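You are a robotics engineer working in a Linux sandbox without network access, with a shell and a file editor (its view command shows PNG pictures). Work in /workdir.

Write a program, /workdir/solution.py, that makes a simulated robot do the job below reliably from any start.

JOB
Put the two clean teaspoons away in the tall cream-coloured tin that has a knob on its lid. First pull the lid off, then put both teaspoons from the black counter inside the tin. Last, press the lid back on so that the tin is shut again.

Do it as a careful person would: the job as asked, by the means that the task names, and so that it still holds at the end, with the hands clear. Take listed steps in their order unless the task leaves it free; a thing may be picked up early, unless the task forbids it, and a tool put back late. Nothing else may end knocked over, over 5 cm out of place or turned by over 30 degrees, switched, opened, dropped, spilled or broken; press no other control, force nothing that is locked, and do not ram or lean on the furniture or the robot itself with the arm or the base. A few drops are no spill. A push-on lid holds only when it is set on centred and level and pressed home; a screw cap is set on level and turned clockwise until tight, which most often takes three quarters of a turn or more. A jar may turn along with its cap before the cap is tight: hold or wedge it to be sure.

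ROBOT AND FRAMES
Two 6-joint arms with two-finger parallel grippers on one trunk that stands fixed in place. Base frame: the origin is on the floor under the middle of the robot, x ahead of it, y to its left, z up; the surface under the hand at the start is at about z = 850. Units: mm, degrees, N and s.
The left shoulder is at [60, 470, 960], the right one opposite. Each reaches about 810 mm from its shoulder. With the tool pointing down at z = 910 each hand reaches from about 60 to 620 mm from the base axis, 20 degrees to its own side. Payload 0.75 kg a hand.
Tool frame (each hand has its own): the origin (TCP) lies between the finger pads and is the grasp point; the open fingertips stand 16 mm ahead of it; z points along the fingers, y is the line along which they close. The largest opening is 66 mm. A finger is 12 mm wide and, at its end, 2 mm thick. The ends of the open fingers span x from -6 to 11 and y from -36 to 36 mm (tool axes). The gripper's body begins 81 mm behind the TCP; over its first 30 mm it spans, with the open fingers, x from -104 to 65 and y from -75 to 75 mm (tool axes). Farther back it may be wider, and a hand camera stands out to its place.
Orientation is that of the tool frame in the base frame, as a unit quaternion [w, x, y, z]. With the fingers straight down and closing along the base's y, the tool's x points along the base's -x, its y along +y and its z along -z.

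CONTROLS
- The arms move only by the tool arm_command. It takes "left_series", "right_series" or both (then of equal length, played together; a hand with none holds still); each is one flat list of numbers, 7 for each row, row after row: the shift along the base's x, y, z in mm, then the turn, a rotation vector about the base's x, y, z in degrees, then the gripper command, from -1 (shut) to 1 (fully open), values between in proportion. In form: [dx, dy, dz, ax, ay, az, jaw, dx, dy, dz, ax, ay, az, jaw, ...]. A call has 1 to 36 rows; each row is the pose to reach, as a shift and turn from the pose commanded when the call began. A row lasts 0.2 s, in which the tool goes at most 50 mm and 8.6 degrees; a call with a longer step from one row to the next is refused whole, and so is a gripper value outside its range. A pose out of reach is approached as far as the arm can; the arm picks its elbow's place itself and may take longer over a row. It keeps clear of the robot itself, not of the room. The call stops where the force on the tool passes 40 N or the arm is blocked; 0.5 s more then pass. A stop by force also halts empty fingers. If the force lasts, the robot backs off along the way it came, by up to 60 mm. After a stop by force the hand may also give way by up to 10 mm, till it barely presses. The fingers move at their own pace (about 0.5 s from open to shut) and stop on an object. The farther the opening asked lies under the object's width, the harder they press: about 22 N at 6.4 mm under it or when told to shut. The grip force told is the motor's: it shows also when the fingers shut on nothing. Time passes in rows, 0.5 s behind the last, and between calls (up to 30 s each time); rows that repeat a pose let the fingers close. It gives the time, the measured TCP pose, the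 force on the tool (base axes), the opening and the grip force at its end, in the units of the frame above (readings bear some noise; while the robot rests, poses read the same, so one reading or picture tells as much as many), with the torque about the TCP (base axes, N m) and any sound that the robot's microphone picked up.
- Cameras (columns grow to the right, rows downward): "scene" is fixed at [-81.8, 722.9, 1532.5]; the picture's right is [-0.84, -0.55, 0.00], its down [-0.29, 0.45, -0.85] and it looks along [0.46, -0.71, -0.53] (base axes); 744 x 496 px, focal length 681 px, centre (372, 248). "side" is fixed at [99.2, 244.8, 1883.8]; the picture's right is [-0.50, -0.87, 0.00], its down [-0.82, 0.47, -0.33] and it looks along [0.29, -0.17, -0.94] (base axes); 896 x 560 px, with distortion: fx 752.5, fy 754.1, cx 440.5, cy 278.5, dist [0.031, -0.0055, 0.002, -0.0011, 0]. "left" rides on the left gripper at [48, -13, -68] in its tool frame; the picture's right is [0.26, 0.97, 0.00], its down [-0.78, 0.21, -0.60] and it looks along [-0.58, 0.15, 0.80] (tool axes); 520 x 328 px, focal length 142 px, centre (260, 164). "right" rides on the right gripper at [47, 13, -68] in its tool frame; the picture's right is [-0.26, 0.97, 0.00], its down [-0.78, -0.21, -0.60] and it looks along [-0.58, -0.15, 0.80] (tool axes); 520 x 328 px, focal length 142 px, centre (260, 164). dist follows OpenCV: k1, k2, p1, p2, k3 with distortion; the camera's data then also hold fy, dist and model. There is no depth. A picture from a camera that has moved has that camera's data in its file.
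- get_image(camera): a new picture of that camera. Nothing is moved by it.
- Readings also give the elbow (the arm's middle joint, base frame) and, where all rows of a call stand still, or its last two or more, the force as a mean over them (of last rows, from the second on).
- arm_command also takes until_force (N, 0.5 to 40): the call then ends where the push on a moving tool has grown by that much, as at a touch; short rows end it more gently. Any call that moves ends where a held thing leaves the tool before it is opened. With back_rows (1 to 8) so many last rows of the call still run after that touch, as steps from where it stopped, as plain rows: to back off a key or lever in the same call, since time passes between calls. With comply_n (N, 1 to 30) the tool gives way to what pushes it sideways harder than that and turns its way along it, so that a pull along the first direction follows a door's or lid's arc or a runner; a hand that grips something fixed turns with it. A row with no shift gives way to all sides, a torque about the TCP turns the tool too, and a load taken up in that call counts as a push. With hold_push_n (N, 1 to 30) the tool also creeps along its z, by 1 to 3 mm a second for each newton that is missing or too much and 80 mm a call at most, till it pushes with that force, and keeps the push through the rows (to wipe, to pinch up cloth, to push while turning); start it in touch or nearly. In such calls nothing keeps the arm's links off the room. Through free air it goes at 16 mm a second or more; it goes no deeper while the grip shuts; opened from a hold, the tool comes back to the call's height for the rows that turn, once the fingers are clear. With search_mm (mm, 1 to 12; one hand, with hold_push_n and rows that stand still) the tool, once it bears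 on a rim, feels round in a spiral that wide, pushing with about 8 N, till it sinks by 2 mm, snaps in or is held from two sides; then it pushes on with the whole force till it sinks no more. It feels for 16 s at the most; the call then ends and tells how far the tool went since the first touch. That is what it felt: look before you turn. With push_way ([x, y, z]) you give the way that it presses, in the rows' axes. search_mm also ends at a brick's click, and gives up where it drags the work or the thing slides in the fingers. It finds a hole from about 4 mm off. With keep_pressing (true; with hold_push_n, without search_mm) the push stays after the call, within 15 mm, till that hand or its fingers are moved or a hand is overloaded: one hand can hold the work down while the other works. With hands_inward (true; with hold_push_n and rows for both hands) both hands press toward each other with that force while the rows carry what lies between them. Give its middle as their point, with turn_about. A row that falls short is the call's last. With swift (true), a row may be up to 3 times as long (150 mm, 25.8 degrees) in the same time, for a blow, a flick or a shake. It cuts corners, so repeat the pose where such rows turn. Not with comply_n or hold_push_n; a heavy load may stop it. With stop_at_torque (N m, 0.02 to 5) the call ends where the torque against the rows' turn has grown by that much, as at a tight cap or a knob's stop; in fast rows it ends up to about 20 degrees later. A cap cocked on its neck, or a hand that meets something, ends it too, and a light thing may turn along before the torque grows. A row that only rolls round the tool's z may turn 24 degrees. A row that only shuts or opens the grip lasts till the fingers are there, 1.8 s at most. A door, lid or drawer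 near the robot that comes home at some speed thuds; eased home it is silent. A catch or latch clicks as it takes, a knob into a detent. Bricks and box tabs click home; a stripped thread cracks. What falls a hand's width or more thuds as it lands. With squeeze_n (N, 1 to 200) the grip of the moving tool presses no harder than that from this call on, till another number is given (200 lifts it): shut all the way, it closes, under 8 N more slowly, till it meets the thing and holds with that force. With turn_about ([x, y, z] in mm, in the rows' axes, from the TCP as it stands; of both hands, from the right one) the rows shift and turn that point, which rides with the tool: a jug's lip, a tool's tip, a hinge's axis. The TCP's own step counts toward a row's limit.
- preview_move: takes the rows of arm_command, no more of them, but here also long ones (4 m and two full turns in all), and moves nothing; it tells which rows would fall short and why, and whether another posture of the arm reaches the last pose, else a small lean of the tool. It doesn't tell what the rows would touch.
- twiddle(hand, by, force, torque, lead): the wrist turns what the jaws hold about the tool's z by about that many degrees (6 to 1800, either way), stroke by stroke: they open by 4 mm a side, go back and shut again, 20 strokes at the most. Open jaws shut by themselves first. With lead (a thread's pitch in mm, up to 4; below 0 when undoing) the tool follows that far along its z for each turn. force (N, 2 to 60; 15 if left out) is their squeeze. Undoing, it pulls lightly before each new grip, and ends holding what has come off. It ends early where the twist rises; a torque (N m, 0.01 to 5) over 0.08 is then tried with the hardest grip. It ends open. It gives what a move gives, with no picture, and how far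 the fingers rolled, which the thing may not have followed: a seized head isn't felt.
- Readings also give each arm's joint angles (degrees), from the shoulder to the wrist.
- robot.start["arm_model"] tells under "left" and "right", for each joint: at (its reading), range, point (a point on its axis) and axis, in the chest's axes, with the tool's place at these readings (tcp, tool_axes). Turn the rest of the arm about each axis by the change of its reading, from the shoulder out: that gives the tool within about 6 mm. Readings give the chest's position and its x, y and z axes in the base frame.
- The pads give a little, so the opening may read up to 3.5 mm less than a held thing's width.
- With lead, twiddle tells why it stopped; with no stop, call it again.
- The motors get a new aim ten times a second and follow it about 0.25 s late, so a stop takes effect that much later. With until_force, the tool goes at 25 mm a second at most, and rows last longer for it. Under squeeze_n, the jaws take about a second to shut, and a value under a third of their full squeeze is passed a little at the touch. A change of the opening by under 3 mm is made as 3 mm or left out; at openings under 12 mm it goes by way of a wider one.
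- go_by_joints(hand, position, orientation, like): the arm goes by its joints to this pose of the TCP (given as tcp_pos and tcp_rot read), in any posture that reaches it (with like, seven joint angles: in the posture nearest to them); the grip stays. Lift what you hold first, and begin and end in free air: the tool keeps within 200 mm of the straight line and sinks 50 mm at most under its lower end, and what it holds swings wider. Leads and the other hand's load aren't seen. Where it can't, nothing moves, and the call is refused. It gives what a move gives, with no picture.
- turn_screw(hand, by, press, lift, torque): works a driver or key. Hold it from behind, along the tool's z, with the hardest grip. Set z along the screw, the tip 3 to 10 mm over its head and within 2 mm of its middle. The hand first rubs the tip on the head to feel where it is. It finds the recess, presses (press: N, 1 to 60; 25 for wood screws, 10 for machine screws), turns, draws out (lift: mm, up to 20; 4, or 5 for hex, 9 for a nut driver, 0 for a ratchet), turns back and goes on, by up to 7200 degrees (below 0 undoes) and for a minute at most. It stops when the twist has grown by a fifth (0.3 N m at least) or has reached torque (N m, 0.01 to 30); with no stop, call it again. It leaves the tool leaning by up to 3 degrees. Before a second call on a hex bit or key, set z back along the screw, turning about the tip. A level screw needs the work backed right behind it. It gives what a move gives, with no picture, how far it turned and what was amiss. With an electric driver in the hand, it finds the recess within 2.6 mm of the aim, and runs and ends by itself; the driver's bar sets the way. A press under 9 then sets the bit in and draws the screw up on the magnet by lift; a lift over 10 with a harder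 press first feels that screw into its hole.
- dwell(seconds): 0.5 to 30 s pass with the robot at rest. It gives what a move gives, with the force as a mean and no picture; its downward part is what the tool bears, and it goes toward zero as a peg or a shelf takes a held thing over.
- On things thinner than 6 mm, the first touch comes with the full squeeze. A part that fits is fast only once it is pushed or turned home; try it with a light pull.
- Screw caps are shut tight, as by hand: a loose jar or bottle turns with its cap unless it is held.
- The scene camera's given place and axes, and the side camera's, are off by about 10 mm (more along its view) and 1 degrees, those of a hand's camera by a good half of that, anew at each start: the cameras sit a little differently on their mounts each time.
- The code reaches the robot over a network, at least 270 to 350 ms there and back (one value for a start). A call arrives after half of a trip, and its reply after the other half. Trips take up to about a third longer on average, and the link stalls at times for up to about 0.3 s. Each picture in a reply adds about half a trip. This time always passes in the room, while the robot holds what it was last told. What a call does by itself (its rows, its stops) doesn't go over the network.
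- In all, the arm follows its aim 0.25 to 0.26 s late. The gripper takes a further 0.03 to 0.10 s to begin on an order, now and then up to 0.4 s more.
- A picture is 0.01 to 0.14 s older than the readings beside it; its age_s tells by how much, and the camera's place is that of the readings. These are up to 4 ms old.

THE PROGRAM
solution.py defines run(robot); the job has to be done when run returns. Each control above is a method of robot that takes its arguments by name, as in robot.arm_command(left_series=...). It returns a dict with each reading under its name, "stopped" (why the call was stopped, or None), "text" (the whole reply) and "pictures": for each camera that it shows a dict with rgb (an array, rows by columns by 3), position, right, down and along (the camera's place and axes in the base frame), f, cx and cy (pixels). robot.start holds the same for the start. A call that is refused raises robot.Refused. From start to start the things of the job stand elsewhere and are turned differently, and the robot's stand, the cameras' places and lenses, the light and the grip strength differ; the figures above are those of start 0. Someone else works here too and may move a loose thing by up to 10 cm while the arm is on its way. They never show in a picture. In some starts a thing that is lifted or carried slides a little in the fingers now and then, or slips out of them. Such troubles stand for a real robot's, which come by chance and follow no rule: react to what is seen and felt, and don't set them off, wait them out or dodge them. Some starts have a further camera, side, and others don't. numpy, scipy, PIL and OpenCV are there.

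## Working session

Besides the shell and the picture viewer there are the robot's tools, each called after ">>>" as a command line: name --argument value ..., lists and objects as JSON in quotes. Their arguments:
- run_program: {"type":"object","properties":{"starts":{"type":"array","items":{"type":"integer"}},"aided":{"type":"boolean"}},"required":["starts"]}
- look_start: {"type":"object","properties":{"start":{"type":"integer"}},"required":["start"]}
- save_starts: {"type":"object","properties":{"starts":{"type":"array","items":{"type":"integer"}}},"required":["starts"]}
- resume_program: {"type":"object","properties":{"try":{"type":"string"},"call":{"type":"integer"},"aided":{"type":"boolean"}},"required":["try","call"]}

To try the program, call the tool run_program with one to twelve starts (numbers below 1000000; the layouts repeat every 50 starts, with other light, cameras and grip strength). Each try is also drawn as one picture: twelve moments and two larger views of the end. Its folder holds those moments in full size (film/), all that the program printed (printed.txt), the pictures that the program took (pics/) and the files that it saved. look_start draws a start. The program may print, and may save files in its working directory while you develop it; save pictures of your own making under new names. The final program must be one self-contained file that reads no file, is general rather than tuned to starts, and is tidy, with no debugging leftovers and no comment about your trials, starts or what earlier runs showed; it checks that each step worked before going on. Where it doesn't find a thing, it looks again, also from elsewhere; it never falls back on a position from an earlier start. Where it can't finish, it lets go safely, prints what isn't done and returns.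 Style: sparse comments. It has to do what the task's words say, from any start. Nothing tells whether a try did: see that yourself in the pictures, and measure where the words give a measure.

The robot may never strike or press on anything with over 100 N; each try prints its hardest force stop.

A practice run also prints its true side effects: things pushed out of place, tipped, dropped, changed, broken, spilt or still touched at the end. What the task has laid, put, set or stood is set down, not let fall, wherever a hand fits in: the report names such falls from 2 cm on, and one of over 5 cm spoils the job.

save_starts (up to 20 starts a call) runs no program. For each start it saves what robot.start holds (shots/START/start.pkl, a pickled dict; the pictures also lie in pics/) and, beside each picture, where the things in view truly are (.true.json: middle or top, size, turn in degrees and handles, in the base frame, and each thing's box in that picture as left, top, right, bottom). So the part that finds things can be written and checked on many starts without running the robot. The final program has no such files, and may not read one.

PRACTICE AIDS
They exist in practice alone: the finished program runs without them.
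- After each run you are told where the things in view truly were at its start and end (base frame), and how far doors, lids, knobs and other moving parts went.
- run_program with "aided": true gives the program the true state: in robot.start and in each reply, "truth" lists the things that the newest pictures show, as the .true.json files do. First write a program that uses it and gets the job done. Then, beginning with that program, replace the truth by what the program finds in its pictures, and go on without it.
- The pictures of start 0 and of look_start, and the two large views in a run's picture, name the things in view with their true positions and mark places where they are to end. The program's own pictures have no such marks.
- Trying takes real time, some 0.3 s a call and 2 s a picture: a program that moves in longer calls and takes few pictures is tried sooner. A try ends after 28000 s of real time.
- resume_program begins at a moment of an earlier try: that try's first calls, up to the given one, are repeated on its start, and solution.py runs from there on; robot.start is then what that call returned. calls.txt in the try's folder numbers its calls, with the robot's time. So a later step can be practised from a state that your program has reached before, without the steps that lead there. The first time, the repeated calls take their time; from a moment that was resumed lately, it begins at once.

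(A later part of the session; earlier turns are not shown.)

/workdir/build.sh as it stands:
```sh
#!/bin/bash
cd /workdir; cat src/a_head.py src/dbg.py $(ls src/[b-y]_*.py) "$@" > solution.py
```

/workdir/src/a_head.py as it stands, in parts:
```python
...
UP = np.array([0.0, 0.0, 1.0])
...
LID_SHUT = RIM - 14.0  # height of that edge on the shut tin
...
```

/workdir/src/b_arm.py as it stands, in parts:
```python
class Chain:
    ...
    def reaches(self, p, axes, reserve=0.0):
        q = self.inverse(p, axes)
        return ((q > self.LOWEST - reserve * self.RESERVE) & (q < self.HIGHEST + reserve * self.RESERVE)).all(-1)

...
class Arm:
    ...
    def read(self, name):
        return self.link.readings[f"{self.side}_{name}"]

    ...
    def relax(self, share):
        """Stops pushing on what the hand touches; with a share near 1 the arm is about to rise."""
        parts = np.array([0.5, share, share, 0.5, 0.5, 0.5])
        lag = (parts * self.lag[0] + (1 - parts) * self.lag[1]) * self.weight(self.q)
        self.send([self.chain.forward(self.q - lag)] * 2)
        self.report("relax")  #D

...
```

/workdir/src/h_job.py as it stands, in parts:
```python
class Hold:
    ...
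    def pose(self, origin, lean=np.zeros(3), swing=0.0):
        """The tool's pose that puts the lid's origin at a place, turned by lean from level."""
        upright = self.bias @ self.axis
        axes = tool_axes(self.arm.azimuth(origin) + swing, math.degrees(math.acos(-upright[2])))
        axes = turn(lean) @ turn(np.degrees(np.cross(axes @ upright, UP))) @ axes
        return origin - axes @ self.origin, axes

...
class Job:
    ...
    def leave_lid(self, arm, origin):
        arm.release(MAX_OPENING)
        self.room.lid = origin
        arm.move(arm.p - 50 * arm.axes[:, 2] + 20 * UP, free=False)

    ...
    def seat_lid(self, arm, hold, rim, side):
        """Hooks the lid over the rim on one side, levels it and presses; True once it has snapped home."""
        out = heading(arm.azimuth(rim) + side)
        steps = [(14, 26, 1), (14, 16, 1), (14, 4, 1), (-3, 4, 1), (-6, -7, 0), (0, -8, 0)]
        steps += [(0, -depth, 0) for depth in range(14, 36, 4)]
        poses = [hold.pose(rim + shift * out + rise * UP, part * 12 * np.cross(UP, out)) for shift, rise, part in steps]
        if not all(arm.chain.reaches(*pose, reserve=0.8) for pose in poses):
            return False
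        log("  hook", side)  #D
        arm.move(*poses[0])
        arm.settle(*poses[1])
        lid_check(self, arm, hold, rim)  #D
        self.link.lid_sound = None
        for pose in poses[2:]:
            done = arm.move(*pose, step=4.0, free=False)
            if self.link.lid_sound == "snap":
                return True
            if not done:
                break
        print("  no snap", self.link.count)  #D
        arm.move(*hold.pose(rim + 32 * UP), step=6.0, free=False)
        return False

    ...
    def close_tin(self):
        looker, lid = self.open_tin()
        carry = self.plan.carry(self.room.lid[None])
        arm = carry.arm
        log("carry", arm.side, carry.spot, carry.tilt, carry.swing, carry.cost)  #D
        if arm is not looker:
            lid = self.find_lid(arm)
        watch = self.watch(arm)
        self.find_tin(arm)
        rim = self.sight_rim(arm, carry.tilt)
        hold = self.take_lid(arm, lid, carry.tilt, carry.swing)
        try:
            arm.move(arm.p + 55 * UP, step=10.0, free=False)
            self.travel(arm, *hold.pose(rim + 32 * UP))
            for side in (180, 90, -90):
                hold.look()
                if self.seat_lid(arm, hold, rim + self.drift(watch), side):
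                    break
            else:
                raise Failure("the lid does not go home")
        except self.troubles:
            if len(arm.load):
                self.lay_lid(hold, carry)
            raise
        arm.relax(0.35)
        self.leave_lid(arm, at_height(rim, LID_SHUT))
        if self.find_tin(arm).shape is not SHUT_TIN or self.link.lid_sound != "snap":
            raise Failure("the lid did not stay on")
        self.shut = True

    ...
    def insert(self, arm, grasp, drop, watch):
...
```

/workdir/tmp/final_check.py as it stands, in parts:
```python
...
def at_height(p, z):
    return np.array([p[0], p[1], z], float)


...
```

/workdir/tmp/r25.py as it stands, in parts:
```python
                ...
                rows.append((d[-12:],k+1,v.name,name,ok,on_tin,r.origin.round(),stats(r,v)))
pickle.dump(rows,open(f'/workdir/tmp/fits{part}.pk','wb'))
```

```bash
cd /workdir && cat > tmp/ed.py <<'EOF'
def sub(file, old, new):
    s = open(file).read()
    assert s.count(old) == 1, (s.count(old), old)
    open(file, 'w').write(s.replace(old, new))
EOF
python3 - <<'EOF'
import sys; sys.path.insert(0,'/workdir/tmp')
from ed import sub
f='/workdir/src/h_job.py'
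sub(f,'''        steps = [(14, 26, 1), (14, 16, 1), (14, 4, 1), (-3, 4, 1), (-6, -7, 0), (0, -8, 0)]
        steps += [(0, -depth, 0) for depth in range(14, 36, 4)]
        poses = [hold.pose(rim + shift * out + rise * UP, part * 12 * np.cross(UP, out)) for shift, rise, part in steps]
        if not all(arm.chain.reaches(*pose, reserve=0.8) for pose in poses):
            return False
''','''        hook = [(14, 26, 12), (14, 16, 12), (14, 4, 12), (-3, 4, 12), (-6, -7, 0), (0, -8, 0)]
        poses = [hold.pose(rim + shift * out + rise * UP, lean * np.cross(UP, out)) for shift, rise, lean in hook]
        if not all(arm.chain.reaches(*pose, reserve=0.8) for pose in poses):
            return False
        # A twist under pressure lets a spoon that stands upright slide down.
        press = [(14, 0), (18, 0), (22, 0), (26, 0), (24, 8), (24, 0), (24, -8), (26, 0), (30, 0), (34, 0)]
        presses = [hold.pose(rim - depth * UP, swing=swing) for depth, swing in press]
        poses += [pose for pose in presses if arm.chain.reaches(*pose, reserve=0.8)]
''')
sub(f,'''        arm.relax(0.35)
        self.leave_lid(arm, at_height(rim, LID_SHUT))''','''        self.leave_lid(arm, at_height(rim, LID_SHUT))''')
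EOF
./build.sh && python3 -c "import ast;ast.parse(open('solution.py').read())" && cat dev/sum.sh && cat src/c_view.py src/d_spoon.py src/e_eye.py
```

```text
#!/bin/bash
# usage: sum.sh run  -> key lines of each start
for d in /workdir/runs/$1*; do echo "== $(basename $d)"; grep -h "${2:-^detour\|^carry\|TROUBLE\|LIDERR\|held spoon\|^stow\|!!\|tight}" $d/dbg.txt | sed 's/array(//g; s/  */ /g; s/\[ /[/g; s/Grasp(station=//; s/bowl_first=//; s/lean=//; s/held spoon \[[^]]*\]//; s/(the readings are.*//; s/None//g; s/near,side,up//; s/\(\.[0-9]\)[0-9]\+/\1/g' | cut -c1-130; done
def sample(image, uv):
    """Bilinear values of an image at pixel places (column, row)."""
    if image.ndim == 3:
        return np.stack([sample(image[..., k], uv) for k in range(image.shape[2])], -1)
    return ndimage.map_coordinates(image, [uv[..., 1], uv[..., 0]], order=1, mode="nearest")


def ramp(value, low, high):
    return np.clip((value - low) / (high - low), 0.0, 1.0)


def grid(*ranges):
    return np.stack(np.meshgrid(*ranges, indexing="ij"), -1)


def disc(radius):
    return cv2.getStructuringElement(cv2.MORPH_ELLIPSE, (2 * radius + 1,) * 2)


class View:
    """A picture with its camera, and colours told relative to the black counter."""

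    def __init__(self, picture, pose=None):
        given = np.array(picture["position"], float), np.column_stack([picture[k] for k in ("right", "down", "along")])
        self.position, self.axes = pose or given
        self.focal = np.array([picture["f"], picture.get("fy", picture["f"])], float)
        self.centre = np.array([picture["cx"], picture["cy"]], float) - 0.5
        self.dist = picture.get("dist")
        self.rgb = cv2.GaussianBlur(np.asarray(picture["rgb"], np.float32), (0, 0), 0.6) + 4.0
        self.size = np.array(self.rgb.shape[1::-1])
        self.hidden = np.zeros(self.rgb.shape[:2], np.uint8)
        self.fillings = {}
        self.name, self.tool = None, None  # the camera, and the pose of the hand that carries it

    def unskew(self, change):
        p, axes = self.tool
        swing = axes @ change @ axes.T
        self.position, self.axes, self.tool = p + swing @ (self.position - p), swing @ self.axes, (p, axes @ change)

    def align(self, seen, known):
        """Shifts the camera across its line of sight, so that a thing is seen at its known place."""
        ray = unit(seen - self.position)
        self.position = self.position + np.cross(ray, np.cross(known - seen, ray))

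    def project(self, points):
        local = (points - self.position) @ self.axes
        xy = local[..., :2] / np.maximum(local[..., 2:], 1.0)
        if self.dist is not None:
            k1, k2, p1, p2, k3 = self.dist
            x, y = xy[..., 0], xy[..., 1]
            r2 = np.minimum(x * x + y * y, 1.5)
            gain = 1 + r2 * (k1 + r2 * (k2 + r2 * k3))
            xy = np.stack([x * gain + 2 * p1 * x * y + p2 * (r2 + 2 * x * x),
                           y * gain + 2 * p2 * x * y + p1 * (r2 + 2 * y * y)], -1)
        return self.centre + self.focal * xy

    def ground(self, uv, height):
        """Where the rays through pixels meet a level plane; far away for those that miss it."""
        xy = (uv - self.centre) / self.focal
        rays = np.concatenate([xy, np.ones_like(xy[..., :1])], -1) @ self.axes.T
        return self.position + rays * (height - self.position[2]) / np.minimum(rays[..., 2:], -1e-3)

    def pixel(self, point):
        """Width of a pixel at a place."""
        return max((point - self.position) @ self.axes[:, 2], 20.0) / self.focal[0]

    def filled(self, radius):
        """Brightness with dark streaks filled in, such as polished steel shows."""
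        if radius not in self.fillings:
            self.fillings[radius] = cv2.morphologyEx(self.bright, cv2.MORPH_CLOSE, disc(radius))
        return self.fillings[radius]

    def shows(self, uv):
        inside = ((uv > 1) & (uv < self.size - 2)).all(-1)
        cell = np.clip(np.rint(uv), 0, self.size - 1).astype(int)
        return inside & (self.hidden[cell[..., 1], cell[..., 0]] == 0)

    def paint(self, mask, points, value=1):
        """Fills the outline of a convex set of points, cut off just ahead of the camera."""
        depth = (points - self.position) @ self.axes[:, 2] - 3.0
        ahead, behind = points[depth > 0], points[depth <= 0]
        if len(ahead):
            part = depth[depth > 0][:, None] / (depth[depth > 0][:, None] - depth[depth <= 0])
            cuts = ahead[:, None] + part[..., None] * (behind - ahead[:, None])
            uv = np.clip(self.project(np.vstack([ahead, cuts.reshape(-1, 3)])), -3e4, 3e4)
            cv2.fillConvexPoly(mask, cv2.convexHull(np.rint(uv).astype(np.int32)), value)

    def balance(self, fallback=None):
        """Takes the counter's colour as the neutral dark; then maps brightness and hues."""
        uv = grid(np.arange(3.0, self.size[0], 6), np.arange(3.0, self.size[1], 6)).reshape(-1, 2)
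        spots = self.ground(uv, COUNTER)
        uv = uv[self.shows(uv) & (np.abs(spots[:, 0] - 590) < 220) & (np.abs(spots[:, 1]) < 650)]
        self.neutral = fallback
        if len(uv) > 200 or fallback is None:
            colours = sample(self.rgb, uv) if len(uv) else self.rgb.reshape(-1, 3)
            level = colours.mean(1)
            self.neutral = np.median(colours[level <= 1.7 * np.percentile(level, 15)], axis=0)
        relative = cv2.GaussianBlur(self.rgb, (0, 0), 0.7) / self.neutral
        self.bright = (self.rgb / self.neutral).mean(2)
        self.warm = np.log(relative[..., 0] / relative[..., 2])
        self.green = 0.5 * np.log(relative[..., 1] ** 2 / (relative[..., 0] * relative[..., 2]))
        self.maps = {
            "cream": ramp(self.bright, 1.35, 2.0) * ramp(self.warm, 0.03, 0.1) * ramp(self.warm, 0.5, 0.36),
            "wood": ramp(self.warm, 0.3, 0.55) * ramp(self.bright, 0.5, 0.8),
        }
        return self


def revolve(profile, lift=0.0):
    """Points of a convex body of revolution from (radius, height) pairs."""
    angles = np.radians(np.arange(0, 360, 5.0))
    return np.vstack([np.column_stack([r * np.cos(angles), r * np.sin(angles), np.full(len(angles), z + lift)])
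                      for r, z in profile])


BODY = [(48.0, 0.0), (51.5, 2.0), (53.0, 6.0), (53.0, TIN_HEIGHT)]
CAP = [(56.0, 0.0), (55.3, 14.0), (54.0, 17.0), (51.0, 19.5), (45.0, 22.0), (35.0, 24.0), (20.0, 25.5), (5.0, 26.0)]
STEM = [(4.5, 27.0), (4.5, 34.0)]
KNOB = [(5.0, 34.0), (9.0, 36.5), (10.0, 39.0), (9.0, 42.0), (5.0, 44.0)]


def lid_parts(lift=0.0):
    return [("cream", revolve(CAP, lift)), ("wood", revolve(STEM, lift)), ("wood", revolve(KNOB, lift))]


# Shapes are lists of coloured convex parts, later ones in front. A tin's origin is the middle of its rim.
LID = lid_parts()
TIN = [("cream", revolve(BODY, -TIN_HEIGHT))]
SHUT_TIN = TIN + lid_parts(LID_SHUT - RIM)
OPEN_TIN = TIN + [("dark", revolve([(TIN_RADIUS - 1.0, 0.0)]))]


class Round:
    """Pose of a body of revolution, fitted to its outline in a view."""

    def __init__(self, shape, origin, axis=UP):
        self.shape, self.origin, self.axis = shape, np.array(origin, float), unit(np.array(axis, float))
        self.match, self.support = 0.0, 0

    def frame(self):
        first = unit(np.cross([0.0, 1.0, 0.0], self.axis))
        return np.column_stack([first, np.cross(self.axis, first), self.axis])

    def parts(self):
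        frame = self.frame()
        return [(colour, self.origin + points @ frame.T) for colour, points in self.shape]

    def outline(self, view):
        """Visible borders of the coloured parts: their points, outward normals and colours."""
        borders, hulls = [], []
        for colour, points in self.parts():
            points = points[(points - view.position) @ view.axes[:, 2] > 8.0]
            if len(points) < 3:
                continue
            uv = view.project(points)
            order = cv2.convexHull(uv.astype(np.float32), returnPoints=False).ravel()
            edges = uv[np.roll(order, -1)] - uv[order]
            lengths = np.linalg.norm(edges, axis=1) + 1e-9
            normals = edges[:, ::-1] * [1.0, -1.0] / lengths[:, None]
            ends = np.cumsum(lengths)
            stations = np.arange(0.0, ends[-1], max(2.0, ends[-1] / 160))
            edge = np.searchsorted(ends, stations)
            depth = (points - view.position) @ view.axes[:, 2]
            a, b = order[edge], np.roll(order, -1)[edge]
            part = 1 - (ends[edge] - stations) / lengths[edge]
            part = part * depth[a] / (part * depth[a] + (1 - part) * depth[b])
            borders.append((points[a] + part[:, None] * (points[b] - points[a]), normals[edge]))
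            hulls.append((colour, normals, (normals * uv[order]).sum(1)))
        if not borders:
            return np.zeros((0, 3)), np.zeros((0, 2)), np.zeros(0, str)
        points, normals = (np.vstack(column) for column in zip(*borders))
        uv = view.project(points)
        sides = []
        for offset in (-0.3, 0.3, -3.0):
            colours = np.full(len(uv), "", "U5")
            for colour, hull_normals, limits in hulls:
                colours[((uv + offset * normals) @ hull_normals.T <= limits).all(1)] = colour
            sides.append(colours)
        inner, outer, deep = sides
        mouth = (inner == "dark") & (outer == "cream")
        normals = np.where(mouth[:, None], -normals, normals)
        colours = np.where(mouth, outer, inner)
        wide = np.where(mouth, self._covered(hulls[0], uv - 4.0 * normals), deep != "dark")
        keep = (inner != outer) & (colours != "dark") & wide & view.shows(uv + 2 * normals) & view.shows(uv - 2 * normals)
        return points[keep], normals[keep], colours[keep]

    @staticmethod
    def _covered(hull, uv):
        return (uv @ hull[1].T <= hull[2]).all(1)

    @staticmethod
    def _edges(view, uv, normals, colours, reach):
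        """Offset along each normal to where its colour ends, and how plain that step is."""
        step = max(0.25, reach / 12)
        half = max(4, int(0.5 * reach / step))
        offsets = np.arange(-reach / step - half, reach / step + half + 0.5) * step
        places = uv[:, None] + normals[:, None] * offsets[:, None]
        values = np.zeros(places.shape[:2])
        for colour, image in view.maps.items():
            values[colours == colour] = sample(image, places[colours == colour])
        total = np.cumsum(values, axis=1)
        middle = offsets[half:-half] + step / 2
        fall = (2 * total[:, half:-half] - total[:, :-2 * half] - total[:, 2 * half:]) / half
        fall = fall * view.shows(places[:, half:-half] + normals[:, None] * half * step / 2)
        strength = fall.max(1)
        if reach <= 3:
            rgb = sample(view.rgb, places)
            fall = np.linalg.norm(rgb[:, :-2 * half] - rgb[:, 2 * half:], axis=2) * (fall > 0.15 * strength[:, None])
            middle = middle - step / 2
        weight = np.maximum(fall - 0.8 * fall.max(1, keepdims=True), 0) + 1e-9
        return (weight * middle).sum(1) / weight.sum(1), strength

    def fit(self, view, slack, rise=12.0, lean=4.0):
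        """Refines the pose, thought good to slack sideways, rise in height and lean in degrees."""
        origin, frame = self.origin.copy(), self.frame()
        prior = np.diag(1.0 / np.array([slack, slack, rise, lean, lean]) ** 2)
        state = np.zeros(5)
        first = min(36.0, 1.5 * slack * view.focal[0] / max(np.linalg.norm(origin - view.position) - 30, 50.0))
        for reach in np.maximum(first * np.array([1, 1, 0.7, 0.5, 0.35, 0.2, 0, 0, 0]), [4] * 6 + [2.5] * 3):
            points, normals, colours = self.outline(view)
            self.match, self.support = 0.0, len(points)
            if len(points) < 12:
                break
            uv = view.project(points)
            offsets, strength = self._edges(view, uv, normals, colours, reach)
            nudges = [*np.eye(3), *(math.radians(1) * np.cross(frame[:, k], points - self.origin) for k in (0, 1))]
            jacobian = np.column_stack([((view.project(points + 0.1 * d) - uv) * normals).sum(1) * 10 for d in nudges])
            change, spread = np.zeros(5), max(0.6, reach / 4)
            for _ in range(6):
                weights = ramp(strength, 0.1, 0.4) / (1 + ((offsets - jacobian @ change) / spread) ** 2) / (4 * spread ** 2)
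                normal = jacobian.T @ (jacobian * weights[:, None]) + prior
                change = np.linalg.solve(normal, jacobian.T @ (weights * offsets) - prior @ state)
            state += change
            self.origin, self.axis = origin + state[:3], turn(frame[:, :2] @ state[3:]) @ frame[:, 2]
            self.match = float(np.mean((strength > 0.15) & (np.abs(offsets - jacobian @ change) < 1.3)))
            self.residual = (offsets - jacobian @ change, strength, points, normals, colours)  #D
        return self

    def shown(self, view):
        return view.shows(view.project(np.vstack([points for _, points in self.parts()]))).mean()

    def fits(self, view):
        """Whether the outline fits, the surface within it is a smooth cream, and the knob is where it belongs."""
        mask = np.zeros_like(view.hidden)
        for colour, points in self.parts():
            view.paint(mask, points, int(colour == "cream"))
        surface = (cv2.erode(mask, disc(1)) > 0) & (view.hidden == 0)
        if self.match < 0.55 or self.support < 40 or not surface.any():
            return False
        grain = np.abs(np.log(view.bright) - cv2.GaussianBlur(np.log(view.bright), (0, 0), 2.0))
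        return view.maps["cream"][surface].mean() > 0.6 and np.median(grain[surface]) < 0.03 and not self.lacks_knob(view)

    def lacks_knob(self, view):
        colour, points = self.parts()[-1]
        uv = view.project(points.mean(0, keepdims=True))
        return colour == "wood" and view.shows(uv)[0] and sample(view.maps["wood"], uv)[0] < 0.3


def find_round(view, shapes, height):
    """The best fit of one of the shapes, standing with its origin at that height, to the view's cream patches."""
    mask = cv2.morphologyEx(((view.maps["cream"] > 0.4) & (view.hidden == 0)).astype(np.uint8), cv2.MORPH_OPEN,
                            np.ones((3, 3), np.uint8))
    _, _, stats, centres = cv2.connectedComponentsWithStats(mask)
    fits = []
    for shape in shapes:
        middle = height + shape[0][1][:, 2].min() / 2 + shape[0][1][:, 2].max() / 2
        for area, centre in zip(stats[1:, cv2.CC_STAT_AREA], view.ground(centres[1:], middle)):
            if 300 < centre[0] < 850 and abs(centre[1]) < 700 and 1500 < area * view.pixel(centre) ** 2 < 60000:
                found = Round(shape, at_height(centre, height)).fit(view, 40.0)
                found = Round(shape, at_height(view.ground(view.project(found.origin), height), height)).fit(view, 15.0)
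                if found.fits(view) and found.shown(view) > 0.5 and abs(found.origin[2] - height) < 45:
                    fits.append(found)
    return max(fits, key=lambda found: found.match ** 3 * found.support, default=None)


def spoon_height(station):
    """Height over the counter of a lying spoon, so far from the end of its handle."""
    return np.interp(station, [0, 20, 50, 80, 95, 118, 140], [2.0, 1.5, 6.0, 12.0, 12.0, 9.0, 7.0])


def spoon_outline():
    """Border points of a spoon about its middle, their outward normals and the room inside them."""
    stations = np.arange(6.0, 92, 7)
    widths = np.interp(stations, [10, 25, 40, 55, 70, 90], [5.25, 4.7, 4.0, 3.4, 2.9, 2.5])
    angles = np.radians(np.arange(-135.0, 136, 18))
    places = np.vstack([[[0, 2], [0, -2]], np.column_stack([stations, widths]), np.column_stack([stations, -widths]),
                        np.column_stack([118 + 22 * np.cos(angles), 14.5 * np.sin(angles)])])
    normals = np.vstack([[[-1, 0]] * 2, [[0, 1]] * len(stations), [[0, -1]] * len(stations),
                         unit(np.column_stack([np.cos(angles) / 22, np.sin(angles) / 14.5]))])
    points = np.column_stack([places - [SPOON_LENGTH / 2, 0.0], spoon_height(places[:, 0])])
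    room = np.concatenate([[6.0, 6.0], widths, widths, np.full(len(angles), 6.0)])
    return points, np.column_stack([normals, np.zeros(len(normals))]), room


class Spoon:
    """A spoon lying on the counter: the point under its middle, and its bearing from handle to bowl."""

    POINTS, NORMALS, ROOM = spoon_outline()
    BOWL = POINTS[:, 0] > 26

    def __init__(self, middle, yaw, match=0.0):
        self.middle, self.yaw, self.match = np.array(middle, float), float(yaw), match

    def place(self, station):
        return self.middle + (station - SPOON_LENGTH / 2) * heading(self.yaw)

    def spine(self):
        stations = np.linspace(0.0, SPOON_LENGTH, 15)
        return self.place(stations[:, None]) + spoon_height(stations)[:, None] * UP

    @classmethod
    def levels(cls, view, poses, gap):
        """For poses (x, y, z, yaw): the brightness just inside and outside each border point, and which ones show."""
        local = np.stack([cls.POINTS - cls.NORMALS * np.minimum(cls.ROOM, gap)[:, None], cls.POINTS + cls.NORMALS * gap])
        uv = view.project(np.einsum("nij,skj->snki", turn(poses[:, 3:] * UP), local) + poses[:, None, :3])
        streak = round(3.5 / view.pixel(poses[0, :3]))
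        return *np.log(sample(view.filled(min(streak, 6)), uv)), view.shows(uv).all(0)

    @classmethod
    def matches(cls, view, poses, close=False):
        """How plainly both handle and bowl stand out. A close view may miss a part, or have glare beside the bowl."""
        inner, outer, shown = cls.levels(view, poses, 5.0)
        plain = ramp(inner - outer, 0.05, 0.5) * ramp(outer - np.median(outer, axis=1, keepdims=True), 0.8, 0.4)
        plain = np.where(shown, plain, 0.9 if close else 0.3)
        return np.minimum(plain[:, cls.BOWL].mean(1) + 0.22 * close, plain[:, ~cls.BOWL].mean(1)) * (shown.mean(1) > 0.3)

    def refitted(self, view, close=False):
        """The best pose near this one. A close view may show only a part, but it tells the distance too."""
        pose = np.append(self.middle, self.yaw)
        ways = np.vstack([np.eye(4)[[0, 1, 3]], np.append(1.5 * unit(self.middle - view.position), 0.0)])
        steps = grid(*[np.arange(-2, 3)] * 3, np.arange(-2, 3) if close else [0]).reshape(-1, 4) @ ways
        for stride in (3.0, 3.0, 2.0, 1.0, 0.5):
            poses = pose + stride * steps
            inner, outer, shown = self.levels(view, poses, max(1.5 * view.pixel(self.middle), 1.2 + stride))
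            contrast = (np.tanh(inner - outer) * shown).sum(1) / np.maximum(shown.sum(1), 12)
            pose = poses[np.argmax(contrast - 0.01 * ((poses[:, 2] - self.middle[2]) / 8) ** 2)]
        return Spoon(pose[:3], pose[3], float(self.matches(view, pose[None], close)[0]))


def find_spoons(view):
    """Spoons in a view, best first: bright spots of a bowl's size from which a handle leads away."""
    spots = grid(np.arange(220.0, 900, 3), np.arange(-750.0, 750, 3), [COUNTER + 9])[:, :, 0]
    uv = view.project(spots)
    level = np.log(sample(view.bright, uv))
    spot = ndimage.gaussian_filter(level, 2.5) - ndimage.gaussian_filter(ndimage.grey_opening(level, 15), 2.5)
    spot *= view.shows(uv) & (np.linalg.norm(spots - view.position, axis=2) < 3.0 * view.focal[0])
    peaks = np.argwhere((spot == ndimage.maximum_filter(spot, 7)) & (spot > 0.25))
    spoons = []
    for i, j in sorted(peaks, key=lambda peak: -spot[tuple(peak)])[:40]:
        poses = grid([-5.0, 0, 5], [-5.0, 0, 5], [COUNTER], np.arange(0.0, 360, 4)).reshape(-1, 4)
        poses[:, :2] += spots[i, j, :2] - 48 * turn(poses[:, 3:] * UP)[:, :2, 0]
        matches = Spoon.matches(view, poses)
        if matches.max() > 0.45:
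            pose = poses[np.argmax(matches)]
            spoons.append(Spoon(pose[:3], pose[3]).refitted(view))
    return distinct([spoon for spoon in spoons if spoon.match > 0.55], 20.0)


def distinct(spoons, apart):
    kept = []
    for spoon in sorted(spoons, key=lambda spoon: -spoon.match):
        if all(flat_distance(spoon.middle, other.middle) > apart for other in kept):
            kept.append(spoon)
    return kept
def box(xs, ys, zs):
    return grid(xs, ys, zs).reshape(-1, 3).astype(float)


def finger_hull(opening, side):
    points = np.vstack([box([-2, 9], [-0.5, 2.5], [16.5]), box([-12, 15], [1.5, 15], [-10]),
                        box([-23, 22], [4, 45], [-42]), box([-36, 27], [6, 52], [-81])])
    return (points + [0.0, opening / 2, 0.0]) * [1.0, side, 1.0]


# Convex blocks of the hand behind its fingers, in the tool frame.
HAND_BLOCKS = [box([-42, 42], [-75, 75], [-81, -118]), box([30, 65], [-30, 30], [-66, -105]),
               box([-108, -40], [-28, 28], [-96, -160]), box([-45, 45], [-45, 45], [-118, -235])]
BALL = unit(np.delete(box(*[[-1, 0, 1]] * 3), 13, axis=0))


def finger_edges(opening):
    """Points on the fingers' edges as the hand's camera sees them, and each edge's direction."""
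    points, directions = [], []
    for side in (1.0, -1.0):
        def place(*p):
            return (np.array(p) + [0.0, opening / 2, 0.0]) * [1.0, side, 1.0]

        outer, front, back = place(8.15, 1.69, 16.0), place(8.22, 0.25, 16.0), place(-1.32, 0.06, 15.47)
        for start, end, parts in ((outer + [4.62, 9.68 * side, -22.0], outer, np.linspace(0.0, 0.9, 10)),
                                  (front, back, np.linspace(0.25, 0.75, 4)),
                                  (back, back + [-16.2, 4.5 * side, -45.0], np.linspace(0.06, 1.0, 14))):
            points.append(start + parts[:, None] * (end - start))
            directions.append(np.tile(side * unit(end - start), (len(parts), 1)))
    return np.vstack(points), np.vstack(directions)


class Eyes:
    """Takes pictures; knows where the hands' cameras really sit and what the robot hides."""

    def __init__(self, link, arms):
        self.link, self.arms = link, arms
        pictures = link.readings["pictures"]
        self.fixed = [name for name in ("scene", "side") if name in pictures]
        self.neutral, self.mounts = {}, {}
        for arm in arms:
            view = View(pictures[arm.side])
            self.mounts[arm.side] = arm.axes.T @ (view.position - arm.p), arm.axes.T @ view.axes

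    def picture(self, name):
        return self.link.call("get_image", camera=name)["pictures"][name]

    def look(self, name, picture=None):  #D
    #F def look(self, name):
        picture = picture or self.picture(name)  #D
        #F picture = self.picture(name)
        record(self, name, picture)  #D
        pose = None
        for arm in self.arms:
            if arm.side == name:
                pose = arm.p + arm.axes @ self.mounts[name][0], arm.axes @ self.mounts[name][1]
        view = View(picture, pose)
        view.name = name
        view.tool = next(((arm.p, arm.axes) for arm in self.arms if arm.side == name), None)
        for arm in self.arms:
            parts = [finger_hull(arm.width, side) for side in (1, -1)]
            if arm.side != name:
                parts = [part + 14.0 * np.sign(part - part.mean(0)) for part in parts + HAND_BLOCKS]
            for part in parts:
                view.paint(view.hidden, arm.p + part @ arm.axes.T)
            if arm.side != name:
                joints = [arm.shoulder - 110 * UP, arm.shoulder, *arm.chain.links(arm.p, arm.axes)]
                for ends in zip(joints, joints[1:]):
                    view.paint(view.hidden, np.vstack([end + 62 * BALL for end in ends]))
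        view.hidden = cv2.dilate(view.hidden, np.ones((3, 3), np.uint8))
        view.balance(self.neutral.get(name))
        self.neutral[name] = view.neutral
        return view

    def calibrate(self, arm):
        """Fits the camera's mount to the edges of the fingers, seen against the wall at three openings."""
        shots = []
        for opening in (23.0, 43.0, MAX_OPENING):
            arm.grip(opening)
            picture = self.picture(arm.side)
            view = View(picture)
            shots.append((view, view.rgb.max(2), *finger_edges(arm.width)))
        position, axes = self.mounts[arm.side]

        def mount(state):
            return position + axes @ state[:3], axes @ turn(state[3:])

        def edges(shot, state):
            view, _, points, directions = shot
            view.position, view.axes = mount(state)
            uv = view.project(points)
            along = unit(view.project(points + 0.1 * directions) - uv)
            return uv, along[:, ::-1] * [-1.0, 1.0]

        def contrast(state):
            total = 0.0
            for shot in shots[::2]:
                uv, normals = edges(shot, state)
                total += np.clip(sample(shot[1], uv + 3 * normals) - sample(shot[1], uv - 3 * normals), -40, 40).mean()
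            return total

        shifts = grid(np.arange(-14.0, 15, 2), np.arange(-14.0, 15, 2), np.arange(-24.0, 25, 3), [0], [0], [0])
        state = max(shifts.reshape(-1, 6), key=contrast)
        prior = np.diag(0.25 / np.array([8.0, 8.0, 16.0, 0.9, 0.9, 0.9]) ** 2)
        for reach in (8, 6, 5, 4, 3, 2, 2):
            rows, offsets, plain = [], [], []
            for shot in shots:
                uv, normals = edges(shot, state)
                steps = np.arange(-reach - 1, reach + 1.01, 0.25)
                values = sample(shot[1], uv[:, None] + normals[:, None] * steps[:, None])
                rise = values[:, 8:] - values[:, :-8]
                weight = np.maximum(rise - 0.7 * rise.max(1, keepdims=True), 0) + 1e-9
                offsets.append(weight @ steps[4:-4] / weight.sum(1))
                plain.append(rise.max(1) > 20)
                rows.append(np.column_stack([((edges(shot, state + 0.01 * e)[0] - uv) * normals).sum(1) * 100
                                             for e in np.eye(6)]))
            rows, offsets, plain = np.vstack(rows), np.concatenate(offsets), np.concatenate(plain)
            change = np.zeros(6)
            for _ in range(5):
                weights = plain / (1 + ((offsets - rows @ change) / (reach / 6)) ** 2)
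                change = np.linalg.solve(rows.T @ (rows * weights[:, None]) + prior,
                                         rows.T @ (weights * offsets) - prior @ state)
            state = state + change
        match = np.mean(plain & (np.abs(offsets - rows @ change) < 0.7))
        log("calibrate", arm.side, state, round(match, 2))  #D
        if match > 0.55:
            self.mounts[arm.side] = mount(state)
        return match > 0.55


def hand_skew(sightings):
    """The turn from a hand's axes as read to its true ones that makes its views of the upright tin agree."""
    def misfit(state):
        skew, errors = turn(state[:3]), [state[:3] / 4]
        for view, tin in sightings:
            p, axes = view.tool
            change = axes @ skew @ axes.T
            ray = change @ (tin.origin - view.position)
            error = p + change @ (tin.origin - p) - at_height(state[3:], RIM)
            along = error @ unit(ray)
            errors += [(error - along * unit(ray)) / 3, [along / (0.03 * np.linalg.norm(ray))],
                       np.degrees((change @ tin.axis)[:2]) / 2.5]
        return np.concatenate(errors)

    if not sightings:
        raise Failure("a hand's camera does not see the tin")
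    fit = least_squares(misfit, [0.0, 0.0, 0.0, *sightings[0][1].origin[:2]], loss="soft_l1")
    if np.abs(fit.fun).max() > 7:
        raise Failure("a hand's views of the tin do not agree")
    return turn(fit.x[:3])
```

>>> run_program --starts '[115,116,121,122,126,130,131,132,134,135]' --aided true

```text
start 115: the program ran to its end; ended at 357 s after 190 calls; force stops 0; side effects: none; picture: runs/036_start115/film.png
truly, at the start (base frame, mm): tea canister middle [564.0, 19.0, 917.0], turned 85.0 degrees; teaspoon middle [410.0, 250.0, 857.0], turned -90.0 degrees; teaspoon middle [430.0, -140.0, 857.0], turned -90.0 degrees; can of tomatoes middle [330.0, 50.0, 905.0], turned -90.0 degrees; lid middle [564.0, 19.0, 993.0], turned 85.0 degrees; ramekin middle [350.0, -310.0, 873.0], turned -90.0 degrees
truly, at the end (base frame, mm): tea canister middle [562.0, 20.0, 917.0], turned 85.0 degrees; teaspoon middle [571.0, 17.0, 913.0], turned 128.0 degrees; teaspoon middle [564.0, 26.0, 911.0], turned -124.0 degrees; kitchen scale middle [390.0, -530.0, 859.0], turned -90.0 degrees; ramekin middle [350.0, -310.0, 873.0], turned -90.0 degrees; garlic bulb middle [569.0, 569.0, 877.0], turned -90.0 degrees; garlic skin middle [558.0, 566.0, 866.0], turned -90.0 degrees; garlic skin middle [563.0, 555.0, 866.0], turned -90.0 degrees; mortar middle [598.0, -362.0, 895.0], turned -90.0 degrees; garlic skin middle [579.0, 557.0, 866.0], turned -90.0 degrees; garlic skin middle [579.0, 574.0, 866.0], turned -90.0 degrees; pestle middle [620.0, -570.0, 869.0], turned -65.0 degrees
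truly, parts that move: kitchen scale tare button slides from 0 (shut) to 2 (open) mm: -0 at the start, -0 to -0 on the way, -0 at the end

start 116: the program ran to its end; ended at 643 s after 307 calls; force stops 0; side effects: none; picture: runs/036_start116/film.png
truly, at the start (base frame, mm): tea canister middle [584.0, 79.0, 917.0], turned 95.0 degrees; teaspoon middle [460.0, 200.0, 857.0], turned -90.0 degrees; teaspoon middle [480.0, -190.0, 857.0], turned -90.0 degrees; can of tomatoes middle [380.0, 0.0, 905.0], turned -90.0 degrees; ramekin middle [400.0, -360.0, 873.0], turned -90.0 degrees; kitchen scale tare button middle [354.0, -635.0, 869.0], slid to -0.0 (shut 0.0, open 2.0); kitchen scale middle [440.0, -580.0, 859.0], turned -90.0 degrees; lid middle [584.0, 79.0, 993.0], turned 95.0 degrees; mortar middle [648.0, -412.0, 895.0], turned -90.0 degrees
truly, at the end (base frame, mm): tea canister middle [580.0, 75.0, 917.0], turned 94.0 degrees; teaspoon middle [604.0, 75.0, 920.0], turned 141.0 degrees; teaspoon middle [567.0, 81.0, 910.0], turned 64.0 degrees; ramekin middle [400.0, -360.0, 873.0], turned -90.0 degrees; kitchen scale middle [440.0, -580.0, 859.0], turned -90.0 degrees; kitchen scale tare button middle [354.0, -635.0, 869.0], slid to -0.0 (shut 0.0, open 2.0); garlic bulb middle [619.0, 519.0, 877.0], turned -90.0 degrees; garlic skin middle [608.0, 517.0, 866.0], turned -90.0 degrees; garlic skin middle [613.0, 506.0, 866.0], turned -90.0 degrees; mortar middle [648.0, -412.0, 895.0], turned -90.0 degrees; garlic skin middle [628.0, 507.0, 866.0], turned -90.0 degrees; pestle middle [670.0, -620.0, 869.0], turned -65.0 degrees
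truly, parts that move: kitchen scale tare button slides from 0 (shut) to 2 (open) mm: -0 at the start, -0 to -0 on the way, -0 at the end; dial turns from 0 (shut) to 355 (open) degrees: 0 at the start, 0 to 0 on the way, 0 at the end
  trouble: stow_spoon 87 a teaspoon is not where it was
  trouble: stow_spoon 126 a teaspoon is not where it was
  trouble: stow_spoon 233 a teaspoon is not where it was

start 121: the program ran to its end; ended at 381 s after 195 calls; force stops 0; side effects: none; picture: runs/036_start121/film.png
truly, at the start (base frame, mm): tea canister middle [571.0, -12.0, 917.0], turned 112.0 degrees; teaspoon middle [410.0, 250.0, 857.0], turned -90.0 degrees; teaspoon middle [430.0, -140.0, 857.0], turned -90.0 degrees; can of tomatoes middle [330.0, 50.0, 905.0], turned -90.0 degrees; lid middle [571.0, -12.0, 993.0], turned 112.0 degrees; ramekin middle [350.0, -310.0, 873.0], turned -90.0 degrees
truly, at the end (base frame, mm): tea canister middle [568.0, -14.0, 917.0], turned 112.0 degrees; teaspoon middle [576.0, -13.0, 910.0], turned 127.0 degrees; teaspoon middle [567.0, -13.0, 906.0], turned -148.0 degrees; kitchen scale middle [390.0, -530.0, 859.0], turned -90.0 degrees; kitchen scale tare button middle [304.0, -585.0, 869.0], slid to -0.0 (shut 0.0, open 2.0); ramekin middle [350.0, -310.0, 873.0], turned -90.0 degrees; garlic bulb middle [569.0, 569.0, 877.0], turned -90.0 degrees; garlic skin middle [558.0, 567.0, 866.0], turned -90.0 degrees; garlic skin middle [563.0, 556.0, 866.0], turned -90.0 degrees; mortar middle [598.0, -362.0, 895.0], turned -90.0 degrees; garlic skin middle [578.0, 557.0, 866.0], turned -90.0 degrees; garlic skin middle [579.0, 574.0, 866.0], turned -90.0 degrees; pestle middle [620.0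, -570.0, 869.0], turned -65.0 degrees
truly, parts that move: kitchen scale tare button slides from 0 (shut) to 2 (open) mm: -0 at the start, -0 to -0 on the way, -0 at the end

start 122: the program ran to its end; ended at 362 s after 193 calls; force stops 0; side effects: none; picture: runs/036_start122/film.png
truly, at the start (base frame, mm): tea canister middle [552.0, 24.0, 917.0], turned -13.0 degrees; teaspoon middle [460.0, 200.0, 857.0], turned -90.0 degrees; teaspoon middle [480.0, -190.0, 857.0], turned -90.0 degrees; can of tomatoes middle [380.0, 0.0, 905.0], turned -90.0 degrees; lid middle [552.0, 24.0, 993.0], turned -13.0 degrees; ramekin middle [400.0, -360.0, 873.0], turned -90.0 degrees
truly, at the end (base frame, mm): tea canister middle [553.0, 26.0, 917.0], turned -13.0 degrees; teaspoon middle [560.0, 20.0, 913.0], turned 123.0 degrees; teaspoon middle [549.0, 28.0, 906.0], turned -122.0 degrees; ramekin middle [400.0, -360.0, 873.0], turned -90.0 degrees; kitchen scale middle [440.0, -580.0, 859.0], turned -90.0 degrees; kitchen scale tare button middle [354.0, -635.0, 869.0], slid to -0.0 (shut 0.0, open 2.0); garlic bulb middle [619.0, 519.0, 877.0], turned -90.0 degrees; garlic skin middle [608.0, 516.0, 866.0], turned -90.0 degrees; garlic skin middle [613.0, 505.0, 866.0], turned -90.0 degrees; garlic skin middle [615.0, 526.0, 866.0], turned -90.0 degrees; mortar middle [648.0, -412.0, 895.0], turned -90.0 degrees; garlic skin middle [629.0, 507.0, 866.0], turned -90.0 degrees; pestle middle [670.0, -620.0, 869.0], turned -65.0 degrees
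truly, parts that move: kitchen scale tare button slides from 0 (shut) to 2 (open) mm: -0 at the start, -0 to -0 on the way, -0 at the end

start 126: the program ran to its end; ended at 361 s after 198 calls; force stops 0; side effects: none; picture: runs/036_start126/film.png
truly, at the start (base frame, mm): tea canister middle [521.0, -50.0, 917.0], turned -177.0 degrees; teaspoon middle [410.0, 200.0, 857.0], turned -90.0 degrees; teaspoon middle [430.0, -190.0, 857.0], turned -90.0 degrees; can of tomatoes middle [330.0, 0.0, 905.0], turned -90.0 degrees; lid middle [521.0, -50.0, 993.0], turned -177.0 degrees; ramekin middle [350.0, -360.0, 873.0], turned -90.0 degrees
truly, at the end (base frame, mm): tea canister middle [523.0, -54.0, 917.0], turned 180.0 degrees; teaspoon middle [530.0, -47.0, 908.0], turned 133.0 degrees; teaspoon middle [523.0, -54.0, 906.0], turned -127.0 degrees; ramekin middle [350.0, -360.0, 873.0], turned -90.0 degrees; kitchen scale middle [390.0, -580.0, 859.0], turned -90.0 degrees; garlic bulb middle [569.0, 519.0, 877.0], turned -90.0 degrees; garlic skin middle [558.0, 517.0, 866.0], turned -90.0 degrees; mortar middle [598.0, -412.0, 895.0], turned -90.0 degrees; garlic skin middle [563.0, 506.0, 866.0], turned -90.0 degrees; kitchen scale tare button middle [304.0, -635.0, 869.0], slid to -0.0 (shut 0.0, open 2.0); garlic skin middle [578.0, 507.0, 866.0], turned -90.0 degrees; garlic skin middle [579.0, 524.0, 866.0], turned -90.0 degrees; pestle middle [620.0, -620.0, 869.0], turned -65.0 degrees
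truly, parts that move: kitchen scale tare button slides from 0 (shut) to 2 (open) mm: -0 at the start, -0 to -0 on the way, -0 at the end

start 130: the program ran to its end; ended at 354 s after 190 calls; force stops 0; side effects: none; picture: runs/036_start130/film.png
truly, at the start (base frame, mm): tea canister middle [554.0, -59.0, 917.0], turned 97.0 degrees; teaspoon middle [410.0, 150.0, 857.0], turned -90.0 degrees; teaspoon middle [430.0, -240.0, 857.0], turned -90.0 degrees; can of tomatoes middle [330.0, -50.0, 905.0], turned -90.0 degrees; lid middle [554.0, -59.0, 993.0], turned 97.0 degrees; garlic bulb middle [569.0, 469.0, 877.0], turned -90.0 degrees; garlic skin middle [558.0, 467.0, 866.0], turned -90.0 degrees; garlic skin middle [563.0, 456.0, 866.0], turned -90.0 degrees; garlic skin middle [565.0, 476.0, 866.0], turned -90.0 degrees; garlic skin middle [578.0, 457.0, 866.0], turned -90.0 degrees; garlic skin middle [579.0, 474.0, 866.0], turned -90.0 degrees; ramekin middle [350.0, -410.0, 873.0], turned -90.0 degrees
truly, at the end (base frame, mm): tea canister middle [555.0, -60.0, 917.0], turned 97.0 degrees; teaspoon middle [553.0, -60.0, 906.0], turned 106.0 degrees; teaspoon middle [550.0, -53.0, 907.0], turned -150.0 degrees; ramekin middle [350.0, -410.0, 873.0], turned -90.0 degrees; garlic bulb middle [569.0, 469.0, 877.0], turned -90.0 degrees; kitchen scale middle [390.0, -630.0, 859.0], turned -90.0 degrees; mortar middle [598.0, -462.0, 895.0], turned -90.0 degrees; garlic skin middle [558.0, 467.0, 866.0], turned -90.0 degrees; garlic skin middle [563.0, 456.0, 866.0], turned -90.0 degrees; garlic skin middle [565.0, 476.0, 866.0], turned -90.0 degrees; garlic skin middle [578.0, 457.0, 866.0], turned -90.0 degrees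; garlic skin middle [579.0, 474.0, 866.0], turned -90.0 degrees; kitchen scale tare button middle [304.0, -685.0, 869.0], slid to -0.0 (shut 0.0, open 2.0); pestle middle [620.0, -670.0, 869.0], turned -65.0 degrees
truly, parts that move: kitchen scale tare button slides from 0 (shut) to 2 (open) mm: -0 at the start, -0 to -0 on the way, -0 at the end; right crockery cupboard door turns from 0 (shut) to 108 (open) degrees: 0 at the start, 0 to 0 on the way, 0 at the end

start 131: the program ran to its end; ended at 363 s after 188 calls; force stops 0; side effects: none; picture: runs/036_start131/film.png
truly, at the start (base frame, mm): tea canister middle [588.0, 57.0, 917.0], turned 110.0 degrees; teaspoon middle [460.0, 200.0, 857.0], turned -90.0 degrees; teaspoon middle [480.0, -190.0, 857.0], turned -90.0 degrees; can of tomatoes middle [380.0, 0.0, 905.0], turned -90.0 degrees; ramekin middle [400.0, -360.0, 873.0], turned -90.0 degrees; kitchen scale tare button middle [354.0, -635.0, 869.0], slid to -0.0 (shut 0.0, open 2.0); kitchen scale middle [440.0, -580.0, 859.0], turned -90.0 degrees; lid middle [588.0, 57.0, 993.0], turned 110.0 degrees; mortar middle [648.0, -412.0, 895.0], turned -90.0 degrees
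truly, at the end (base frame, mm): tea canister middle [584.0, 59.0, 917.0], turned 109.0 degrees; teaspoon middle [598.0, 57.0, 916.0], turned 154.0 degrees; teaspoon middle [584.0, 59.0, 906.0], turned -124.0 degrees; ramekin middle [400.0, -360.0, 873.0], turned -90.0 degrees; kitchen scale middle [440.0, -580.0, 859.0], turned -90.0 degrees; kitchen scale tare button middle [354.0, -635.0, 869.0], slid to -0.0 (shut 0.0, open 2.0); garlic bulb middle [619.0, 519.0, 877.0], turned -90.0 degrees; garlic skin middle [608.0, 517.0, 866.0], turned -90.0 degrees; mortar middle [648.0, -412.0, 895.0], turned -90.0 degrees; garlic skin middle [613.0, 506.0, 866.0], turned -90.0 degrees; garlic skin middle [628.0, 507.0, 866.0], turned -90.0 degrees; pestle middle [670.0, -620.0, 869.0], turned -65.0 degrees
truly, parts that move: kitchen scale tare button slides from 0 (shut) to 2 (open) mm: -0 at the start, -0 to -0 on the way, -0 at the end

start 132: the program ran to its end; ended at 457 s after 239 calls; force stops 0; side effects: none; picture: runs/036_start132/film.png
truly, at the start (base frame, mm): tea canister middle [578.0, -51.0, 917.0], turned 5.0 degrees; teaspoon middle [410.0, 150.0, 857.0], turned -90.0 degrees; teaspoon middle [430.0, -240.0, 857.0], turned -90.0 degrees; can of tomatoes middle [330.0, -50.0, 905.0], turned -90.0 degrees; lid middle [578.0, -51.0, 993.0], turned 5.0 degrees; garlic bulb middle [569.0, 469.0, 877.0], turned -90.0 degrees; garlic skin middle [558.0, 466.0, 866.0], turned -90.0 degrees; garlic skin middle [563.0, 455.0, 866.0], turned -90.0 degrees; garlic skin middle [565.0, 476.0, 866.0], turned -90.0 degrees; garlic skin middle [579.0, 457.0, 866.0], turned -90.0 degrees; ramekin middle [350.0, -410.0, 873.0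], turned -90.0 degrees
truly, at the end (base frame, mm): tea canister middle [577.0, -49.0, 917.0], turned 3.0 degrees; teaspoon middle [577.0, -49.0, 906.0], turned 107.0 degrees; teaspoon middle [575.0, -42.0, 906.0], turned -161.0 degrees; ramekin middle [350.0, -410.0, 873.0], turned -90.0 degrees; garlic bulb middle [569.0, 469.0, 877.0], turned -90.0 degrees; mortar middle [598.0, -462.0, 895.0], turned -90.0 degrees; kitchen scale middle [390.0, -630.0, 859.0], turned -90.0 degrees; garlic skin middle [558.0, 466.0, 866.0], turned -90.0 degrees; garlic skin middle [563.0, 455.0, 866.0], turned -90.0 degrees; garlic skin middle [565.0, 476.0, 866.0], turned -90.0 degrees; garlic skin middle [579.0, 457.0, 866.0], turned -90.0 degrees; kitchen scale tare button middle [304.0, -685.0, 869.0], slid to -0.0 (shut 0.0, open 2.0); pestle middle [620.0, -670.0, 869.0], turned -65.0 degrees
truly, parts that move: kitchen scale tare button slides from 0 (shut) to 2 (open) mm: -0 at the start, -0 to -0 on the way, -0 at the end; dial turns from 0 (shut) to 355 (open) degrees: 0 at the start, 0 to 0 on the way, 0 at the end
  trouble: stow_spoon 132 something slipped out of the right hand

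start 134: the program ran to its end; ended at 355 s after 190 calls; force stops 0; side effects: none; picture: runs/036_start134/film.png
truly, at the start (base frame, mm): tea canister middle [548.0, 0.0, 917.0], turned -76.0 degrees; teaspoon middle [410.0, 150.0, 857.0], turned -90.0 degrees; teaspoon middle [430.0, -240.0, 857.0], turned -90.0 degrees; can of tomatoes middle [330.0, -50.0, 905.0], turned -90.0 degrees; lid middle [548.0, 0.0, 993.0], turned -76.0 degrees; ramekin middle [350.0, -410.0, 873.0], turned -90.0 degrees; garlic bulb middle [569.0, 469.0, 877.0], turned -90.0 degrees; garlic skin middle [558.0, 467.0, 866.0], turned -90.0 degrees; garlic skin middle [563.0, 456.0, 866.0], turned -90.0 degrees; garlic skin middle [578.0, 457.0, 866.0], turned -90.0 degrees
truly, at the end (base frame, mm): tea canister middle [550.0, -4.0, 917.0], turned -77.0 degrees; teaspoon middle [555.0, -1.0, 907.0], turned 121.0 degrees; teaspoon middle [549.0, -3.0, 906.0], turned -129.0 degrees; ramekin middle [350.0, -410.0, 873.0], turned -90.0 degrees; mortar middle [598.0, -462.0, 895.0], turned -90.0 degrees; kitchen scale middle [390.0, -630.0, 859.0], turned -90.0 degrees; kitchen scale tare button middle [304.0, -685.0, 869.0], slid to -0.0 (shut 0.0, open 2.0); pestle middle [620.0, -670.0, 869.0], turned -65.0 degrees; bowl middle [750.0, 450.0, 884.0], turned -90.0 degrees
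truly, parts that move: kitchen scale tare button slides from 0 (shut) to 2 (open) mm: -0 at the start, -0 to -0 on the way, -0 at the end

start 135: the program ran to its end; ended at 618 s after 319 calls; force stops 0; side effects: none; picture: runs/036_start135/film.png
truly, at the start (base frame, mm): tea canister middle [583.0, 43.0, 917.0], turned -125.0 degrees; teaspoon middle [410.0, 150.0, 857.0], turned -90.0 degrees; teaspoon middle [430.0, -240.0, 857.0], turned -90.0 degrees; can of tomatoes middle [330.0, -50.0, 905.0], turned -90.0 degrees; lid middle [583.0, 43.0, 993.0], turned -125.0 degrees; ramekin middle [350.0, -410.0, 873.0], turned -90.0 degrees
truly, at the end (base frame, mm): tea canister middle [583.0, 49.0, 917.0], turned -118.0 degrees; teaspoon middle [564.0, 63.0, 920.0], turned -47.0 degrees; teaspoon middle [584.0, 46.0, 905.0], turned -147.0 degrees; ramekin middle [350.0, -410.0, 873.0], turned -90.0 degrees; mortar middle [598.0, -462.0, 895.0], turned -90.0 degrees; kitchen scale middle [390.0, -630.0, 859.0], turned -90.0 degrees; garlic bulb middle [569.0, 469.0, 877.0], turned -90.0 degrees; garlic skin middle [558.0, 466.0, 866.0], turned -90.0 degrees; garlic skin middle [563.0, 455.0, 866.0], turned -90.0 degrees; garlic skin middle [565.0, 476.0, 866.0], turned -90.0 degrees; garlic skin middle [579.0, 457.0, 866.0], turned -90.0 degrees; garlic skin middle [579.0, 474.0, 866.0], turned -90.0 degrees; kitchen scale tare button middle [304.0, -685.0, 869.0], slid to -0.0 (shut 0.0, open 2.0); pestle middle [620.0, -670.0, 869.0], turned -65.0 degrees
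truly, parts that move: dial turns from 0 (shut) to 355 (open) degrees: 0 at the start, 0 to 0 on the way, 0 at the end; kitchen scale tare button slides from 0 (shut) to 2 (open) mm: -0 at the start, -0 to -0 on the way, -0 at the end
  trouble: open_tin 61 the lid has slid too far in the fingers
  trouble: stow_spoon 121 something slipped out of the left hand
  trouble: stow_spoon 207 something slipped out of the right hand
```

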